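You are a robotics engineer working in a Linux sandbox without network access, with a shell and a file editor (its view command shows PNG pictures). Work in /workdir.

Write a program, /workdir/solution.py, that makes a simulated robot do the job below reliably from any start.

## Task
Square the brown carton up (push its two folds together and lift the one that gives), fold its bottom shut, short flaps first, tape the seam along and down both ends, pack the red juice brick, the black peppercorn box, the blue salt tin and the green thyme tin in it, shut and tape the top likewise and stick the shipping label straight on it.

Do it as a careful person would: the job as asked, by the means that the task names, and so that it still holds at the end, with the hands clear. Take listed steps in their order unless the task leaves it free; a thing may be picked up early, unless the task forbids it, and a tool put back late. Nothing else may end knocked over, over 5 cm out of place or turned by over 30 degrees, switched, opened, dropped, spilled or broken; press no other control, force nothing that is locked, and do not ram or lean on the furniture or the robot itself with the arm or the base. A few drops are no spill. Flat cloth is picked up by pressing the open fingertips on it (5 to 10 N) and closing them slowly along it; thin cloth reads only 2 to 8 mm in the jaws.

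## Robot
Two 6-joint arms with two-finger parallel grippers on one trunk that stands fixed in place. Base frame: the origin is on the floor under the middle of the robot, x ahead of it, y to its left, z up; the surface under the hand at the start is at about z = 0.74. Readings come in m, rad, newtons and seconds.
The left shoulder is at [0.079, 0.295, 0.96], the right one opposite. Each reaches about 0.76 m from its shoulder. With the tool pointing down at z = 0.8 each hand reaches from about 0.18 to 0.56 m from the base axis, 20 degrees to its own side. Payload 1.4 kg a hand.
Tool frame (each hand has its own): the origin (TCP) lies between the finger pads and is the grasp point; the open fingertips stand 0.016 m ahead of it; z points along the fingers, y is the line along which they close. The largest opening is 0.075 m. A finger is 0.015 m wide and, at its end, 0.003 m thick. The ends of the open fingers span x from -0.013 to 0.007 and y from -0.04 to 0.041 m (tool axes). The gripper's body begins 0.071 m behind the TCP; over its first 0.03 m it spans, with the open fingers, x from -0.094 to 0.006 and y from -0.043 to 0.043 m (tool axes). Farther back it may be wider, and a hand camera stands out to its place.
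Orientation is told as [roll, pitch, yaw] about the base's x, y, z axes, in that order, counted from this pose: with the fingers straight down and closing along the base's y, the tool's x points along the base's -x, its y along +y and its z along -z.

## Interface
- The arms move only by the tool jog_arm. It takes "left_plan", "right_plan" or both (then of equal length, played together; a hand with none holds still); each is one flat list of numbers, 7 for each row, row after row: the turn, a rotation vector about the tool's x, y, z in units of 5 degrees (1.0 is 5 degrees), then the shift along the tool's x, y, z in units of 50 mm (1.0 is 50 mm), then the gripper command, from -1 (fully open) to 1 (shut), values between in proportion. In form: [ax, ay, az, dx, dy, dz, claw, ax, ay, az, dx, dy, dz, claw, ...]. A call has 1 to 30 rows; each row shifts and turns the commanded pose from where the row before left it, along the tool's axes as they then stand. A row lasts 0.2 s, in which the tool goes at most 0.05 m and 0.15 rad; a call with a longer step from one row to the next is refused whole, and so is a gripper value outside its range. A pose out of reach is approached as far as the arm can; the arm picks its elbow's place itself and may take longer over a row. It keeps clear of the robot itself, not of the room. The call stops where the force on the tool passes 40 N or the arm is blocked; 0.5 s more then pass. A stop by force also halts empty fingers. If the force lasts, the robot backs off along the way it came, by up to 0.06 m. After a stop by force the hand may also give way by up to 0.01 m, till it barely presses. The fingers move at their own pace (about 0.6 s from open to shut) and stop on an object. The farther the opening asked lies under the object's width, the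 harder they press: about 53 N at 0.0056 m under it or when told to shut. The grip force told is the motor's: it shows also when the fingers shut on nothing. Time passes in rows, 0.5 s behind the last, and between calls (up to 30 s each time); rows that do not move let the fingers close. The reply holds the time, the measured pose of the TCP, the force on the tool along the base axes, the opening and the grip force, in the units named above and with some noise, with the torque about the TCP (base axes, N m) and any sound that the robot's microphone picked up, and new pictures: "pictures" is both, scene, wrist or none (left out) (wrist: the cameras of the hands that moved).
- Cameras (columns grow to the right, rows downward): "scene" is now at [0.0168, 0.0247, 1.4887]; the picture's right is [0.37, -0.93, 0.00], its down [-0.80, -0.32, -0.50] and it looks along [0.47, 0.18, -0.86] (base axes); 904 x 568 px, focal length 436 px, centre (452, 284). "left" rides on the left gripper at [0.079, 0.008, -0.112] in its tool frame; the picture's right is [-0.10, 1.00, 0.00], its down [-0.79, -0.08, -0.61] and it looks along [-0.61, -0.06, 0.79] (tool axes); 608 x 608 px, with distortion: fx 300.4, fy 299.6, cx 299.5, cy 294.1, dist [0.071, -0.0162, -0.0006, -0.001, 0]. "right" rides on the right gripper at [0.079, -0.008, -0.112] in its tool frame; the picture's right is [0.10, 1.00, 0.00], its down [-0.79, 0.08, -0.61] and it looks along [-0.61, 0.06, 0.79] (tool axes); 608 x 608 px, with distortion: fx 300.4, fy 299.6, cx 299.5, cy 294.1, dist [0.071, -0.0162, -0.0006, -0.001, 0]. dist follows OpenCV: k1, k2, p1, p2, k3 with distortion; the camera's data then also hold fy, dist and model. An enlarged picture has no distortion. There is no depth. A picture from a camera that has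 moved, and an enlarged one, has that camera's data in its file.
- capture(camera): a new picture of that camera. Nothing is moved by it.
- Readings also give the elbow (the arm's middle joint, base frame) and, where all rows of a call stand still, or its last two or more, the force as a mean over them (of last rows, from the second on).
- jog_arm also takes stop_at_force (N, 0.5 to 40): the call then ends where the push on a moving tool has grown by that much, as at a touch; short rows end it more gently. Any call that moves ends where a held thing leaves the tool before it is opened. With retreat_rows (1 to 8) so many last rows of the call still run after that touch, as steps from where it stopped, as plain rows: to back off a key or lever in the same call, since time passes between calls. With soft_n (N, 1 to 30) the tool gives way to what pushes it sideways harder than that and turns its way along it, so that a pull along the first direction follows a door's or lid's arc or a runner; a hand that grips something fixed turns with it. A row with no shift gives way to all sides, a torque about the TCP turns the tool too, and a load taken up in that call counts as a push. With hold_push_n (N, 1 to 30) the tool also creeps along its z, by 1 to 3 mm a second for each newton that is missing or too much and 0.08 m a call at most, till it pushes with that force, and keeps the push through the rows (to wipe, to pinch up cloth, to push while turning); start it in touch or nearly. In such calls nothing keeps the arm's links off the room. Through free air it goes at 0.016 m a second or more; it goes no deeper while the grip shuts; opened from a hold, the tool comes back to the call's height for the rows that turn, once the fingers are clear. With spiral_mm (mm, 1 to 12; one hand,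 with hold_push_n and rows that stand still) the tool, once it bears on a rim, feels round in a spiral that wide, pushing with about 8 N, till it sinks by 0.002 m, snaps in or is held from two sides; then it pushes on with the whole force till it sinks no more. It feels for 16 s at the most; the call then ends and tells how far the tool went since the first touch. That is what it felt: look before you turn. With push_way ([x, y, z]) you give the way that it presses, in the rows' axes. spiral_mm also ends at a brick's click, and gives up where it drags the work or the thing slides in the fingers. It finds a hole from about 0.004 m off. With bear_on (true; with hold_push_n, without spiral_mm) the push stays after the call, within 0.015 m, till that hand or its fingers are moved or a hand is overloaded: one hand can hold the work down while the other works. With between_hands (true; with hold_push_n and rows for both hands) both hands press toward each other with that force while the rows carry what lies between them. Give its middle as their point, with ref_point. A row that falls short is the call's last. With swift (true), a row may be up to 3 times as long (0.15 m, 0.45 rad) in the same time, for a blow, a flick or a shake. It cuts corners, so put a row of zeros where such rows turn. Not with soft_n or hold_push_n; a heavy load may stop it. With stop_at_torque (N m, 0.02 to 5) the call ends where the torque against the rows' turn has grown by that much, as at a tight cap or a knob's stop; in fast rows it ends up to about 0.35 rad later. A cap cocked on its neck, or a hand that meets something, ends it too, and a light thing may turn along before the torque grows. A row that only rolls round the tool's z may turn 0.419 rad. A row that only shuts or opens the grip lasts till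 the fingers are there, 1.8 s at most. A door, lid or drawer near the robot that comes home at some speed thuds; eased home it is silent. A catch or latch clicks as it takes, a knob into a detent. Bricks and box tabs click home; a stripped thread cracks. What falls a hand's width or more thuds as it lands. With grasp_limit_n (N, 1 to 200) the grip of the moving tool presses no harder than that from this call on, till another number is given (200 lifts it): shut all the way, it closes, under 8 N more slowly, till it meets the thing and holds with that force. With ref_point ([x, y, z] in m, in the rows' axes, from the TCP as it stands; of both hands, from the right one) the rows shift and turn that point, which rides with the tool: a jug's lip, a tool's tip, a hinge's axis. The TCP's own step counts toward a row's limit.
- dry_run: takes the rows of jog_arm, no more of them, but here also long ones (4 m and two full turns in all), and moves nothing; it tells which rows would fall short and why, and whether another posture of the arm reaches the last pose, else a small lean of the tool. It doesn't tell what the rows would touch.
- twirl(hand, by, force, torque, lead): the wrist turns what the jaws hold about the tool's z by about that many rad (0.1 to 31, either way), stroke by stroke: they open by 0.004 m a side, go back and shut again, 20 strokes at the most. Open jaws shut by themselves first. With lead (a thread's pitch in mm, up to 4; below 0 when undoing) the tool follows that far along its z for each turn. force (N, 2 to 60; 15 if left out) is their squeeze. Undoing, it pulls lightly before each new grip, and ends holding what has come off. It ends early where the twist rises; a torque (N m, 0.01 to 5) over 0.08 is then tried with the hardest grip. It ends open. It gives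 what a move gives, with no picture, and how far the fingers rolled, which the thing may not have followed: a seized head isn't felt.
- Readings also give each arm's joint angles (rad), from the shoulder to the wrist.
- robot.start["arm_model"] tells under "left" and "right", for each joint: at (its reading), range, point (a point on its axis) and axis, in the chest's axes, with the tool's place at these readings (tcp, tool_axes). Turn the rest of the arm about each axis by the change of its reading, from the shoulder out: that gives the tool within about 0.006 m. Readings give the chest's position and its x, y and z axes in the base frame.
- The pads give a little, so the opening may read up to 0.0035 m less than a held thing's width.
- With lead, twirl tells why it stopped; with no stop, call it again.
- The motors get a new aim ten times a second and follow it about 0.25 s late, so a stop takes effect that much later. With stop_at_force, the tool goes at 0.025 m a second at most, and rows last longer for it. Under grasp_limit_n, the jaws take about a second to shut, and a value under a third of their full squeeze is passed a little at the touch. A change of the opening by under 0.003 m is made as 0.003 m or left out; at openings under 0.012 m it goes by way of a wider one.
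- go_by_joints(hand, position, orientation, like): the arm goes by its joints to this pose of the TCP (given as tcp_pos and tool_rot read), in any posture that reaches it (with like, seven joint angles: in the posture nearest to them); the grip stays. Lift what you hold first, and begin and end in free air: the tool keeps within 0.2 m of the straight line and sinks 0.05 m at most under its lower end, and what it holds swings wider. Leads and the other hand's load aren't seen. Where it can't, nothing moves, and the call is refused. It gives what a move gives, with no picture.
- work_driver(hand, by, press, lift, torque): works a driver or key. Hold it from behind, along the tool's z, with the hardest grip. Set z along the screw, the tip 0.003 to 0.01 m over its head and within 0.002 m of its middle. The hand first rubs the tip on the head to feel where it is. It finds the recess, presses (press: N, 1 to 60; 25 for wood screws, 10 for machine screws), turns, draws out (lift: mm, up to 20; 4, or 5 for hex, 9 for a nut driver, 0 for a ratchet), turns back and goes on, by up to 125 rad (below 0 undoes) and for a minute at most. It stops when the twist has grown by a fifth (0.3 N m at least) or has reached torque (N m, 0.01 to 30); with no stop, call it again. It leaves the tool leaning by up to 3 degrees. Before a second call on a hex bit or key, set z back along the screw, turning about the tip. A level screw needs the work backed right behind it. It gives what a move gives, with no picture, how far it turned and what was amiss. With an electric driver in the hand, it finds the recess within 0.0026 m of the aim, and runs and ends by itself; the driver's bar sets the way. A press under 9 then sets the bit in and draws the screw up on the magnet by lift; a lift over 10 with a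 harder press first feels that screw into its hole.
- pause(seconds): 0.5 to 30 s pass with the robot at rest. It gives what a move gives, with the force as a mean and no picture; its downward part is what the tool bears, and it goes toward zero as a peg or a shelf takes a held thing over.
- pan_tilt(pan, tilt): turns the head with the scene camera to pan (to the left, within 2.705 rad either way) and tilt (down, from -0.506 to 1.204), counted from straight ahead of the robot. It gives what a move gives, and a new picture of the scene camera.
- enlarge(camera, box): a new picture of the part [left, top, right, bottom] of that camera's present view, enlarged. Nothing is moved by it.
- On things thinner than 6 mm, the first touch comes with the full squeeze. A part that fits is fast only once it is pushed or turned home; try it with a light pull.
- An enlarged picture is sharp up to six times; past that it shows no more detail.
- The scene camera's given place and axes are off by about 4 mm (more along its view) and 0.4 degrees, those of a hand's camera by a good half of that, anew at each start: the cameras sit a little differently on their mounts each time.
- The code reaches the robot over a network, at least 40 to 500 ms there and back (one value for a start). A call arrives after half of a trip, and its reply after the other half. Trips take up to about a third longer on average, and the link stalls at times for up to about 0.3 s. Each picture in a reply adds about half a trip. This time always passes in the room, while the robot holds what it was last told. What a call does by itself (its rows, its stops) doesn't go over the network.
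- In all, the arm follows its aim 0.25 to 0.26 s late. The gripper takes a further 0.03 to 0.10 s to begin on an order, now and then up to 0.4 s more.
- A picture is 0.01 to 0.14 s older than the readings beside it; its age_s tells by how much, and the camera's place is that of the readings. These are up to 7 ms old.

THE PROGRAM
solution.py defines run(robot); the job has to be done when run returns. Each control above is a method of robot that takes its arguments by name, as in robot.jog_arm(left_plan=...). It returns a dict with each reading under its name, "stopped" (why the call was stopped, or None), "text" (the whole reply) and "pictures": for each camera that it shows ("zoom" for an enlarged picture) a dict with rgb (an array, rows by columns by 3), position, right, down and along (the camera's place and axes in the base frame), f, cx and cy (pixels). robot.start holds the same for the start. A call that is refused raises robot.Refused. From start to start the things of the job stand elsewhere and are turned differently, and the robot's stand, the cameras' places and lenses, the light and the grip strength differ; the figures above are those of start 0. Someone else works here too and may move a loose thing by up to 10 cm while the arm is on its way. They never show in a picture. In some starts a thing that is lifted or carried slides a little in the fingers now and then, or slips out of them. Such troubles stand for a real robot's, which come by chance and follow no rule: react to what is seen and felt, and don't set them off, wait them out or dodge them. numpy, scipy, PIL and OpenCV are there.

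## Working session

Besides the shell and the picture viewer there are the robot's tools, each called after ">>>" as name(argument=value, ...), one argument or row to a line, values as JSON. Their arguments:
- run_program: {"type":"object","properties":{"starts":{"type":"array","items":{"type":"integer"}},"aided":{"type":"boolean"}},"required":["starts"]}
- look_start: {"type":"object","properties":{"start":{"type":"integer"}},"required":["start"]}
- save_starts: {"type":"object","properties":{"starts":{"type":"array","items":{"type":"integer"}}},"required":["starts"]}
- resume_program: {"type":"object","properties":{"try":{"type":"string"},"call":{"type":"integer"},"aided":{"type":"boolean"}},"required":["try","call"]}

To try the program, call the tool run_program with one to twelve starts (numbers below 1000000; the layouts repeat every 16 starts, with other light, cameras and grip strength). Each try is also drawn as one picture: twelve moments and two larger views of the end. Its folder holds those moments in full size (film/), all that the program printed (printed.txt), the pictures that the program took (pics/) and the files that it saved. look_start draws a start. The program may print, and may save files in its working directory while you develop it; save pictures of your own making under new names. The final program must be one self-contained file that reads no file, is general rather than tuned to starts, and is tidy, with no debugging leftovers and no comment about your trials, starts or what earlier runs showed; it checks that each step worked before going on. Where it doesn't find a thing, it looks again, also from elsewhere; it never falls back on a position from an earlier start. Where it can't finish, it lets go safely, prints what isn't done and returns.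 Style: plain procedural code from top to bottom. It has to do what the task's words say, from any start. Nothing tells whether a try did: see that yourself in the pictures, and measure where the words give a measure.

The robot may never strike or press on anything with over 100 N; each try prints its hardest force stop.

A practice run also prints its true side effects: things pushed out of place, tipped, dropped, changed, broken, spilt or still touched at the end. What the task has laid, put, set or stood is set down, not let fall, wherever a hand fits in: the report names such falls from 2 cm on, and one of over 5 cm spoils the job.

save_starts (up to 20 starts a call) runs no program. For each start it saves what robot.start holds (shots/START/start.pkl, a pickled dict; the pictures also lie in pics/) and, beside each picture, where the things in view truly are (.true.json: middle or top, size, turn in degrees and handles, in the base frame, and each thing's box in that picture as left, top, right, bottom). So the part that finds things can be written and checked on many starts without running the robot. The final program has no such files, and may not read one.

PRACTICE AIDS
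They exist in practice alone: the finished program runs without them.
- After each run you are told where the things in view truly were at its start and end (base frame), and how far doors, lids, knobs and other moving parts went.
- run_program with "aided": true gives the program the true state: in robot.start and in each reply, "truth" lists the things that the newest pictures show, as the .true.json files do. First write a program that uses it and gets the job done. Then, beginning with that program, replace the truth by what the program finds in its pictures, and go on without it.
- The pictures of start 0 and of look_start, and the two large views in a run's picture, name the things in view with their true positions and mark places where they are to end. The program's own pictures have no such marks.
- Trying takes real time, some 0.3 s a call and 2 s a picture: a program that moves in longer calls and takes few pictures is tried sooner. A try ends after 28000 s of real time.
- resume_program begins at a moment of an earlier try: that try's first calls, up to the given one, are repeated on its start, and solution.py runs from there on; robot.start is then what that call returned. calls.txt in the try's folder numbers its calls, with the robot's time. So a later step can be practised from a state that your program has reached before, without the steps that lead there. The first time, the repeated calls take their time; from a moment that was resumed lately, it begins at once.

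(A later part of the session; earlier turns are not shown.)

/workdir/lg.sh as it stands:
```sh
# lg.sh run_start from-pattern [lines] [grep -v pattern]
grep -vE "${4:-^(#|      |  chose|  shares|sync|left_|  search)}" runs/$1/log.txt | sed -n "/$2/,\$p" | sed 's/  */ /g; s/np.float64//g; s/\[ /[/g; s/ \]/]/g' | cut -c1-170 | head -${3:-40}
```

```bash
cd /workdir && ls && wc -l src/*.py && cat b.sh && cat mm.sh && cat dg.sh && cat ed.py
```

```text
b.sh
cal.pkl
dev.py
dg.sh
dv.py
e1.py
ed.py
gun0.py
job1.py
job1_old.py
l.sh
label1.py
last.sh
lg.sh
lib2.py
ll.sh
log.txt
m.sh
marks.pkl
mk.py
mm.sh
mock.py
mont.py
o.py
off.py
old
pack1.py
pics
q.sh
r.sh
runs
see1.py
shots
solution.py
sq.sh
src
start0
t1.py
t10.py
t11.py
t12.py
t13.py
t14.py
t2.py
t3.py
t4.py
t5.py
t6.py
t7.py
t8.py
tab.py
tape1.py
v
x16.py
x17.py
x20.py
x21.py
   299 src/a_arm.py
   134 src/b_see.py
   173 src/c_find.py
   230 src/d_square.py
    67 src/e_gun.py
   188 src/f_fold.py
    89 src/g_tape.py
   101 src/h_pack.py
    46 src/i_label.py
    36 src/j_run.py
    48 src/z_dev.py
  1411 total
# b.sh [last step] [run mark]
L=${1:-99}; [ $# -gt 0 ] && shift; python mk.py src/*.py "$@"; sed -i "s/^LAST = 99/LAST = $L/" solution.py; python -m pyflakes solution.py 2>/dev/null; python -c "import solution"
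# mm.sh mark last run... : mock runs, two at a time, one line each
m=$1; l=$2; shift; shift
printf '%s\n' "$@" | OMP_NUM_THREADS=1 OPENBLAS_NUM_THREADS=1 xargs -P2 -I{} sh -c "python mock.py {} $m $l > /tmp/mock_{}.txt 2>&1"
for r in "$@"; do echo "$r: $(sed 's/  */ /g; s/\[ /[/g; s/ \]/]/g' /tmp/mock_$r.txt | grep -v ^Stopped | tr '\n' '|' | cut -c1-${W:-900})"; done
# dg.sh run_start from [width] [to]: compact digest with choices
sh lg.sh $1 "$2" 900 '^(#|      |  shares|sync|left_|  search|   ft|  roller)' | sed "/${4:-^ZZZ}/q" | sed 's/^ T \([^ ]*\) (\[\([^]]*\)\], \([-0-9]*\).0, \([0-9]*\)) */\1 \2 \3,\4 /; s/^ T \([^ ]*\) None */\1 /; s/ rw:[0-9]*//g; s/== measured/M/; s/front wall err.* K/K/; s/long axis //; s/; the commanded.*//; s/bf:/:/g; s/, /,/g; s/(\([-0-9.]*\))/\1/g; s/\([ ,[(-]\)0\./\1./g' | grep -v "^turn\|^ T \|^(\|^${SKIP:-ZZZ}" | tr '\n' '|' | cut -c1-${3:-2000}; echo
def sub(f,*pairs):
    s=open('src/'+f).read()
    for a,b in zip(pairs[::2],pairs[1::2]):
        assert s.count(a)==1,(f,s.count(a),a[:60]);s=s.replace(a,b)
    open('src/'+f,'w').write(s)
```

```bash
cd /workdir && cat src/a_arm.py
```

```text
import itertools
import re
import cv2
import numpy as np
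from scipy.spatial.transform import Rotation
HANDS = ('left', 'right')
OTHER = {'left': 'right', 'right': 'left'}
TABLE = 0.74
D = np.pi / 180
S = {}
class Failed(Exception): pass
def V(*a): return np.array(a, float)
X, Y, Z = np.eye(3)
DOWN = np.diag([-1., 1., -1.])
def norm(v): return np.linalg.norm(v, axis=-1)
def unit(v): return np.asarray(v, float) / norm(v)[..., None]
def expm(w): return cv2.Rodrigues(np.asarray(w, float))[0]
def logm(R): return Rotation.from_matrix(R).as_rotvec()
def rx(a): return expm(X * a)
def ry(a): return expm(Y * a)
def rz(a): return expm(Z * a)
def wrap(a): return (a + np.pi) % (2 * np.pi) - np.pi
def heading(v): return np.arctan2(v[1], v[0])
def level(a): return V(np.cos(a), np.sin(a), 0)
def axes(z, x):
    z = unit(z); x = unit(np.asarray(x, float) - np.dot(x, z) * z)
    return np.column_stack([x, np.cross(z, x), z])
def frame(R, p):
    T = np.eye(4); T[:3, :3] = R; T[:3, 3] = p
    return T
def inv(T): return frame(T[:3, :3].T, -T[:3, :3].T @ T[:3, 3])
def at(T, *p): return np.asarray(p[0] if len(p) == 1 else p, float) @ T[:3, :3].T + T[:3, 3]
def shifted(T, d): return frame(T[:3, :3], T[:3, 3] + d)
def between(a, b, t): return frame(a[:3, :3] @ expm(logm(a[:3, :3].T @ b[:3, :3]) * t), a[:3, 3] + (b[:3, 3] - a[:3, 3]) * t)
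# ---- the arms; a pose is the frame of the fingertips
BASE = {'left': V(0.06, 0.3, 0.96), 'right': V(0.06, -0.3, 0.96)}
UPPER, FORE, FORE_BEND, LINK = 0.264, np.hypot(0.245, 0.06), np.arctan2(0.06, 0.245), 0.074
TCP = V(0, 0, -0.016)
WRIST = V(-0.044, 0, -0.1823)
LOW = V(-2.58, -1.535, 0.035, -1.535, -1.535, -2.059)
HIGH = V(2.58, 2.059, 3.054, 1.535, 1.535, 2.059)
STIFF = V(80, 80, 80, 10, 10, 10)
SAG = 0.12
S['fix'] = {h: np.zeros(24) for h in HANDS}
def dot(a, b): return np.sum(a * b, -1)
def ideal_joints(hand, T):
    T = np.asarray(T); x, z = T[..., :3, 0], T[..., :3, 2]
    w = T[..., :3, 3] + T[..., :3, :3] @ WRIST - BASE[hand]
    turn = np.arctan2(w[..., 1], w[..., 0])
    out = np.stack([np.cos(turn), np.sin(turn), 0 * turn], -1)
    swing = np.arcsin(np.clip(dot(z, np.cross(Z, out)), -1, 1))
    dip = np.arctan2(-z[..., 2], dot(z, out))
    r, h = dot(w, out) - 0.02 - LINK * np.cos(dip), w[..., 2] + LINK * np.sin(dip)
    d = np.hypot(r, h)
    bend = np.arccos(np.clip((d * d - UPPER ** 2 - FORE ** 2) / (2 * UPPER * FORE), -1, 1))
    shoulder = np.arctan2(r, h) - np.arctan2(FORE * np.sin(bend), UPPER + FORE * np.cos(bend))
    x0 = -np.sin(dip)[..., None] * out - np.cos(dip)[..., None] * Z
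    q = np.stack([turn, shoulder, bend + FORE_BEND, wrap(dip + np.pi / 2 - shoulder - bend - FORE_BEND), swing, np.arctan2(dot(np.cross(x0, x), z), dot(x0, x))], -1)
    return q, d
def ideal_links(hand, q):
    q = np.asarray(q, float)[..., None]; c, s = np.cos, np.sin
    out = c(q[..., 0, :]) * X + s(q[..., 0, :]) * Y
    lean = lambda a: s(a) * out + c(a) * Z
    a = q[..., 1, :] + q[..., 2, :]; b = a + q[..., 3, :]
    shoulder = BASE[hand] + 0.02 * out
    elbow = shoulder + UPPER * lean(q[..., 1, :])
    f = elbow + FORE * lean(a - FORE_BEND); w = f + LINK * lean(b)
    z = lean(b) * c(q[..., 4, :]) + np.cross(Z, out) * s(q[..., 4, :]); x0 = lean(b + np.pi / 2)
    x = x0 * c(q[..., 5, :]) + np.cross(z, x0) * s(q[..., 5, :])
    T = np.zeros(q.shape[:-2] + (4, 4)); T[..., 3, 3] = 1
    T[..., :3, :3] = np.stack([x, np.cross(z, x), z], -1); T[..., :3, 3] = w - T[..., :3, :3] @ WRIST
    balls = [shoulder + (elbow - shoulder) * t for t in (0.5, 0.75, 1)] + [f - t * lean(a) for t in (0.22, 0.16, 0.11, 0.055, 0)] + [w - 0.062 * x0, (w + f) / 2 - 0.03 * x0]
    return T, np.stack(balls, -2)
ARM_RADII = V(0.05, 0.05, 0.05, 0.048, 0.042, 0.038, 0.036, 0.04, 0.042, 0.03)
def nudge(x): return frame(expm(x[:3]), x[3:])
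def slack(q, fix):
    """How far the joints truly stand from their readings: a fixed part and the sag under the arm's weight."""
    a = q[..., 1] + q[..., 2]; b = a + q[..., 3]
    wrist = 1.1 * np.sin(b); elbow = wrist + 4.4 * np.sin(a - FORE_BEND)
    load = np.stack([0 * a, elbow + 7.8 * np.sin(q[..., 1]), elbow, wrist, 0.43 * np.cos(b) * np.sin(q[..., 4]), 0 * a], -1)
    return fix[:6] + (SAG + fix[6:12]) * load / STIFF
def seat(hand, fix): return shifted(nudge(fix[12:18]), BASE[hand] - expm(fix[12:15]) @ BASE[hand])
def links(hand, q, fix=None):
    """True poses for joint readings, and the middles of the balls that cover the arm."""
    fix = S['fix'][hand] if fix is None else fix; q = np.asarray(q, float)
    T, arm = ideal_links(hand, q + slack(q, fix)); B = seat(hand, fix)
    return B @ T, at(B, arm)
def fk(hand, q): return links(hand, q)[0]
def ik(hand, T):
    """Joint readings for true poses, and how far (rad) they keep from the arm's limits."""
    q, d = ideal_joints(hand, inv(seat(hand, S['fix'][hand])) @ np.asarray(T)); q = q - slack(q - slack(q, S['fix'][hand]), S['fix'][hand])
    return q, np.minimum(np.minimum(q - LOW, HIGH - q).min(-1), (UPPER + FORE - d) * 10)
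FINGER = np.array([(0.002, 0.001, -0.003, 0.003), (-0.008, 0.001, -0.003, 0.003), (0.001, 0.002, -0.016, 0.004), (-0.014, 0.002, -0.016, 0.004), (0, 0.003, -0.031, 0.005), (-0.022, 0.003, -0.031, 0.005),
                   (-0.002, 0.007, -0.051, 0.008), (-0.02, 0.007, -0.051, 0.008), (-0.038, 0.007, -0.051, 0.008), (-0.058, 0.009, -0.066, 0.01), (-0.006, 0.014, -0.076, 0.014), (-0.04, 0.014, -0.076, 0.014), (-0.078, 0.012, -0.079, 0.013)])
PALM = np.array([(-0.044, 0, -0.182, 0.033), (-0.044, 0, -0.146, 0.031), (0.085, 0, -0.138, 0.02), (0.055, 0, -0.143, 0.013), (0.033, 0, -0.145, 0.012), (0.01, 0, -0.147, 0.012)]
                + [(x, y, -0.103, 0.017) for x in (-0.078, -0.044, -0.01) for y in (-0.028, 0, 0.028)])
def hand_balls(width, held=None):
    one = FINGER + V(0, width / 2, 0, 0)
    return np.vstack([np.stack([one, one * V(1, -1, 1, 1)], 1).reshape(-1, 4), PALM] + ([] if held is None else [held]))
def balls(hand, q, width=None):
    T, arm = links(hand, q)
    b = hand_balls(S['width'][hand] if width is None else width, S['held'][hand])
    return np.concatenate([b[:, :3] @ np.swapaxes(T[..., :3, :3], -1, -2) + T[..., None, :3, 3], arm], -2), np.r_[b[:, 3], ARM_RADII]
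def carry(hand, T, b): S['held'][hand] = None if b is None else np.column_stack([at(T, b[:, :3]), b[:, 3]])
def box(T, *size): return T, V(*size) / 2
def box_gap(b, P):
    d = np.abs((P - b[0][..., None, :3, 3]) @ b[0][..., :3, :3]) - b[1]
    return norm(np.maximum(d, 0)) + np.minimum(d.max(-1), 0)
def gap(hand, q, width=None, touch=(), skip=(), tips=16, other=None, carton=None):
    """The least room (m) round the arm. The fingertips may touch the things in touch; those in skip don't count."""
    P, r = balls(hand, q, width); least = np.full(P.shape[:-2], 1.0)
    for name, boxes in {**S['things'], **({'carton': carton} if carton else {})}.items():
        if name in skip: continue
        k = tips if name in touch else 0
        for b in boxes: least = np.minimum(least, (box_gap(b, P[..., k:, :]) - r[k:]).min(-1))
    if 'arm' not in skip:
        O, o = balls(OTHER[hand], np.reshape([joints(OTHER[hand]), S['aim'][OTHER[hand]]] if other is None else other, (-1, 6))); O, o = O.reshape(-1, 3), np.tile(o, len(O))
        d2 = dot(P, P)[..., None] + dot(O, O) - 2 * P @ O.T
        least = np.minimum(least, (np.sqrt(np.maximum(d2, 0)) - r[:, None] - o).min((-1, -2)) - 0.005)
    n = len(r) - len(ARM_RADII)
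    own = norm(P[..., :n, None, :] - np.concatenate([P[..., n:n + 3, :], np.broadcast_to(BASE[hand], P[..., :1, :].shape)], -2)[..., None, :, :]) - r[:n, None] - 0.05
    return np.minimum(least, own.min((-1, -2)))
def jacobian(hand, q, point=V(0, 0, 0)):
    T = fk(hand, q + 1e-4 * np.vstack([np.zeros(6), np.eye(6)]))
    p = T[:, :3, 3] + T[:, :3, :3] @ point
    return np.hstack([p[1:] - p[0], logm(T[1:, :3, :3] @ T[0, :3, :3].T)]).T / 1e-4
def give(hand, q, force, point=V(0, 0, 0)):
    """How far the soft joints yield while the hand pushes with this force, short of where the robot deems the arm blocked."""
    J = jacobian(hand, q, point)[:3]; yielded = J.T @ force / STIFF
    return yielded * min(1, 0.1 / (norm(J @ yielded) + 1e-9))
def droop(hand, Q):
    """How far the joints yield under what the hand holds."""
    return np.array([give(hand, q, *S['load'][hand]) if S['load'][hand] else 0 * q for q in Q])
def felt(hand, point=V(0, 0, 0)):
    q = joints(hand)
    return np.linalg.lstsq(jacobian(hand, q, point)[:3].T / STIFF[:, None], S['aim'][hand] - q, rcond=None)[0]
# ---- calls
def reading(hand):
    r = S['last']; R = Rotation.from_euler('xyz', r[hand + '_tool_rot']).as_matrix() @ DOWN
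    return frame(R, r[hand + '_tcp_pos'] - R @ TCP)
def pose(hand): return fk(hand, joints(hand))
def tip(hand): return pose(hand)[:3, 3]
def joints(hand): return ideal_joints(hand, reading(hand))[0]
def opening(hand): return S['last'][hand + '_opening']
def begin(robot):
    S.update(robot=robot, last=robot.start, n=0, heard='', adrift=set(), held={h: None for h in HANDS}, load={h: None for h in HANDS}, taken={h: None for h in HANDS}, rng=np.random.default_rng(0), head=np.zeros(6), at={}, kind={})
    S['mount'] = {h: inv(reading(h)) @ camera_frame(robot.start['pictures'][h]) for h in HANDS if h in robot.start['pictures']}; S['size'] = 904, 568
    S['aim'], S['sent'] = [{h: joints(h) for h in HANDS} for _ in range(2)]
    S['width'] = {h: min(opening(h), 0.075) for h in HANDS}
    S['things'] = {'table': [box(frame(np.eye(3), (0.5, 0, TABLE - 0.1)), 3, 3, 0.2)], 'plate': [box(frame(np.eye(3), (0, 0, 0.87)), 0.314, 0.82, 0.05)],
                   'mast': [box(frame(np.eye(3), (-0.04, 0, 1.25)), 0.08, 0.08, 0.7)]}
def call(name, **kw):
    S['n'] += 1  # dev
    try: r = getattr(S['robot'], name)(**kw)
    except S['robot'].Refused as error: raise Failed('the robot refuses: %s' % error)
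    if 'left_tcp_pos' in r: S['last'] = r
    S['heard'] += ' '.join(re.findall('heard:(.*)', r['text']))
    truth()  # dev
    return r
def note(hand, sent): S['sent'][hand] = sent; S['aim'][hand] = sent - droop(hand, [sent - droop(hand, [sent])[0]])[0]
def play(ways, speed=0.24, widths=None, rest=0, **kw):
    """Send the arms' aims through lists of joint angles of equal length."""
    S['width'].update(widths or {})
    ways = {h: np.vstack([S['sent'][h], np.clip(w + droop(h, w), LOW + V(0, 0, 0.4, 0, 0, 0) + 0.02, HIGH - 0.02)]) for h, w in ways.items()}
    n = len(next(iter(ways.values()))); fine = np.linspace(0, n - 1, 8 * n - 7)
    along = lambda w, t: np.stack([np.interp(t, np.arange(n), c) for c in w.T], -1)
    cost = np.full(len(fine) - 1, 1e-6)
    for h, w in ways.items():
        Q = along(w, fine); T = fk(h, Q)
        turn = norm(logm(np.swapaxes(T[:-1, :3, :3], 1, 2) @ T[1:, :3, :3]))
        cost = np.max([cost, norm(np.diff(T[:, :3, 3] + T[:, :3, :3] @ TCP, axis=0)) / 0.2 / speed, turn / min(0.14, speed * 1.2), np.abs(np.diff(Q, axis=0)).max(1) / 0.2], 0)
    total = np.r_[0, np.cumsum(cost)]
    times = np.r_[np.interp(np.linspace(0, total[-1], int(np.ceil(total[-1] * 1.03)) + 1), total, fine), [n - 1] * rest]
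    ways = {h: along(w, times) for h, w in ways.items()}
    for i in range(0, len(times) - 1, 30):
        plans = {}
        for h, w in ways.items():
            T = ideal_links(h, w[i:i + 31])[0] @ frame(np.eye(3), TCP); step = np.linalg.inv(T[:-1]) @ T[1:]
            claw = np.full(len(step), np.clip(1 - S['width'][h] / 0.0375, -1, 1))
            plans[h + '_plan'] = np.column_stack([logm(step[:, :3, :3]) / (5 * D), step[:, :3, 3] / 0.05, claw]).ravel().tolist()
        r = call('jog_arm', **plans, **kw)
        for h, w in ways.items(): note(h, w[i:i + 31][-1])
        extra = [l for l in r['text'].split('\n') if not l.startswith(('t:', 'left_', 'right_', 'chest', 'head', 'stops so far', 'left joints', 'right joints'))]  # dev
        P('#%d t=%.1f' % (S['n'], r['t']), ' | '.join('%s p=%s F=%s o=%.4f' % (h[0], tip(h), np.round(felt(h), 1), opening(h)) for h in ways), *extra)  # dev
        if r['stopped'] or 'out of reach' in r['text']:
            P('!!', r['stopped'])  # dev
            bearing = {h: [S['aim'][h]] for h in HANDS if h not in ways and norm(felt(h)) > 3}
            row = min(i + int(re.search(r'row (\d+)', r['stopped'] or r['text'])[1]), len(times) - 1)
            for h in HANDS if r['stopped'] else ways: note(h, joints(h) if r['stopped'] else ways[h][row]); S['adrift'].add(h)
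            P('   ft', *[S['last'][h + '_ft_force'] for h in HANDS])  # dev
            if 'left the tool' in r['text'] and all(S['held'][h] is None for h in ways):
                if bearing: play(bearing)
                return play({h: w[row:] for h, w in ways.items()}, speed, **kw)
            raise Failed(r['stopped'] or 'out of reach')
    return r
def line(hand, poses, start=None, step=0.012):
    """Joint angles along straight lines through the poses."""
    way, a = [], fk(hand, S['aim'][hand]) if start is None else start
    for b in poses:
        n = int(max(norm(b[:3, 3] - a[:3, 3]) / step, norm(logm(a[:3, :3].T @ b[:3, :3])) / 0.08)) + 1
        way += [between(a, b, (k + 1) / n) for k in range(n)]; a = b
    q, m = ik(hand, way)
    if m.min() < 0: P('UNREACHABLE', hand, q[m.argmin()], m.min())  # dev
    return q
def go(hand, *poses, speed=0.1, width=None, **kw):
    return play({hand: line(hand, poses)}, speed, None if width is None else {hand: width}, **kw)
def jaws(hand, width, **kw): return play({hand: [S['aim'][hand]]}, widths={hand: width}, **kw)
def bear(hand, T, force=0 * Z, point=0 * Z):
    """The aims with which the hand stands at these poses while it pushes with these forces."""
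    q = ik(hand, np.reshape(T, (-1, 4, 4)))[0]
    return [a + give(hand, a, f, point) for a, f in zip(q, np.broadcast_to(force, (len(q), 3)))]
def push(hand, T, force, speed=0.06, point=0 * Z, **kw): return play({hand: bear(hand, T, force, point)}, speed, **kw)
def servo(hand, T, times=2, speed=0.06, limit=15):
    """Go to a pose, making up for what the joints lag, with no more than this force."""
    goal = ik(hand, T)[0]; off = S['aim'][hand] - joints(hand)
    for i in range(times):
        if i: off = S['aim'][hand] - goal + 0.9 * (goal - joints(hand))
        force = norm(np.linalg.lstsq(jacobian(hand, goal)[:3].T / STIFF[:, None], off, rcond=None)[0])
        play({hand: [goal + off * min(1, limit / (force + 1e-9))]}, speed)
def route(hand, a, b, room=0.025, **kw):
    """A free way through joint space from a to b; near its ends it may be as tight as they are."""
    ends = gap(hand, np.array([a, b]), **kw); rng = S['rng']
    def free(u, v):
        Q = np.linspace(u, v, int(np.abs(u - v).max() / 0.04) + 2)
        need = np.minimum(room, np.minimum(ends[0] - 0.002 + 0.05 * norm(Q - a), ends[1] - 0.002 + 0.05 * norm(Q - b)))
        return (gap(hand, Q, **kw) >= need).all()
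    if free(a, b): return [b]
    trees = [[(a, None)], [(b, None)]]
    def trace(node): return [] if node is None else trace(node[1]) + [node[0]]
    for k in range(3000):
        one, two = trees[k % 2], trees[1 - k % 2]
        goal = np.clip(a + (b - a) * rng.random() + rng.normal(size=6) * rng.choice([0.2, 0.5, 1.0]) + V(0, -0.2, 0, 0, 0, 0), LOW + V(0.1, 0.8, 0.7, 0.1, 0.3, 0.1), HIGH - V(0.1, 0.1, 0.3, 0.1, 0.3, 0.1))
        near = min(one, key=lambda n: norm(n[0] - goal)); q = near[0] + (goal - near[0]) * min(1, 0.5 / norm(goal - near[0]))
        if not free(near[0], q): continue
        one.append((q, near)); meet = min(two, key=lambda n: norm(n[0] - q))
        if free(q, meet[0]):
            way = trace(one[-1]) + trace(meet)[::-1]; way = way[::-1] if k % 2 else way
            for _ in range(30):
                way = [p for u, v in zip(way, way[1:]) for p in ([u, (u + v) / 2] if len(way) < 6 else [u])] + [b]
                i, j = sorted(rng.choice(len(way), 2, replace=False))
                if j > i + 1 and free(way[i], way[j]): way = way[:i + 1] + way[j:]
            return way[1:]
    P('TROUBLE route', np.round(a, 2), np.round(b, 2), ends, why(hand, fk(hand, np.array([a, b])), 0.02, **kw), [f.name for f in __import__('traceback').extract_stack()[-5:-2]])  # dev
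    raise Failed('no free way for the %s hand' % hand)
def travel(hand, goal, width=None, speed=0.24, **kw):
    q = ik(hand, goal)[0] if np.ndim(goal) == 2 else goal
    wide = max(S['width'][hand], width or 0) if width is None or norm(q - S['aim'][hand]) < 0.8 else width
    play({hand: route(hand, S['aim'][hand], q, width=wide, **kw)}, speed, None if width is None else {hand: width})
    if hand in S['adrift']: settle(hand, S['sent'][hand]); S['adrift'].remove(hand)
def settle(hand, q):
    """Tell the robot outright where the hand is to stand, as rows only say how it moves."""
    T = ideal_links(hand, q)[0]; turn = Rotation.from_matrix(T[:3, :3] @ DOWN).as_euler('xyz')
    call('go_by_joints', hand=hand, position=at(T, TCP).tolist(), orientation=turn.tolist(), like=list(S['last'][hand + '_joint angles'])); note(hand, q)
    P('sync', hand, np.round(felt(hand), 1), S['last']['t'], S['last']['text'][:150])  # dev
def ways(make, *ranges):
    """The lists of poses that make gives for all settings, and a small price for those that come later in their ranges."""
    index = list(itertools.product(*[range(len(r)) for r in ranges]))
    WHICH.append([[r[i] for r, i in zip(ranges, k)] for k in index])  # dev
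    return np.array([make(*[r[i] for r, i in zip(ranges, k)]) for k in index]), np.sum(index, 1) * 3e-4, WHICH[-1]
def pick(hand, T, options, enough=0.02, **kw):
    """The best of these ways, laid into the frame T, and its room and reach as a share of enough."""
    poses = T @ options[0]; q, m = ik(hand, poses)
    score = np.minimum(m.min(1) * 0.1, (1.5 - np.abs(np.diff(q, axis=1)).max((1, 2), initial=0)) * 0.1); ok = score > 0
    if ok.any(): score[ok] = np.minimum(score[ok], gap(hand, q[ok], **kw).min(1))
    score = np.minimum(score, enough) - ~ok; k = (score - options[1]).argmax()
    if not S.get('quiet'): P('  chose', hand, options[2][k], round(score[k], 4), why(hand, poses[k], enough, **kw))  # dev
    return poses[k], score[k] / enough
def aim_axes(lean, toward, camera):
    """Fingers tilted by lean from straight down toward a heading, with the camera on the side of another heading."""
    return expm(level(toward - np.pi / 2) * lean) @ rz(camera + np.pi) @ DOWN
def tool(lean, toward, camera, *p):
    """A pose with the fingers tilted from straight down toward a heading, and the camera so far round from that heading, in degrees."""
    return frame(aim_axes(lean * D, toward * D, (toward + camera) * D), p[0] if len(p) == 1 else p)
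def place(x, y, turn): return frame(rz(turn), V(x, y, TABLE))
CORNERS = np.array(list(itertools.product((-1, 1), repeat=3)), float)
GRID = np.array(list(itertools.product(np.linspace(-1, 1, 7), np.linspace(-1, 1, 5), [0])))
def clearance(boxes, own='carton'):
    """The least room between these boards and the other things."""
    P = np.vstack([at(T, GRID * half) for T, half in boxes])
    others = [b for name, group in S['things'].items() if name != own for b in group[name == 'table':]]
    O = np.vstack([at(T, CORNERS * half) for T, half in others])
    return min([box_gap(b, P).min() for b in others] + [box_gap(b, O).min() for b in boxes])
def inside(P):
    """How far these points keep from the table's edges."""
    return (TOP[1][:2] - np.abs(at(inv(S['at']['table']), P)[..., :2])).min()
def search(rate, choices, prices):
    """The choice with the best rating less its price; a rating is 1 at most."""
    best = -np.inf, None
    quiet = S.get('quiet'); S['quiet'] = True  # dev
    for k in np.argsort(prices):
        if 1 - prices[k] <= best[0]: break
        worst = 1
        for r in rate(choices[k]):
            worst = min(worst, r)
            if worst - prices[k] <= best[0]: break
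        else: best = worst - prices[k], choices[k], worst
    S['quiet'] = quiet  # dev
    if not quiet: P('  search', np.round(best[2], 2), 'price %.2f' % (best[2] - best[0]))  # dev
    return best[1:]
```

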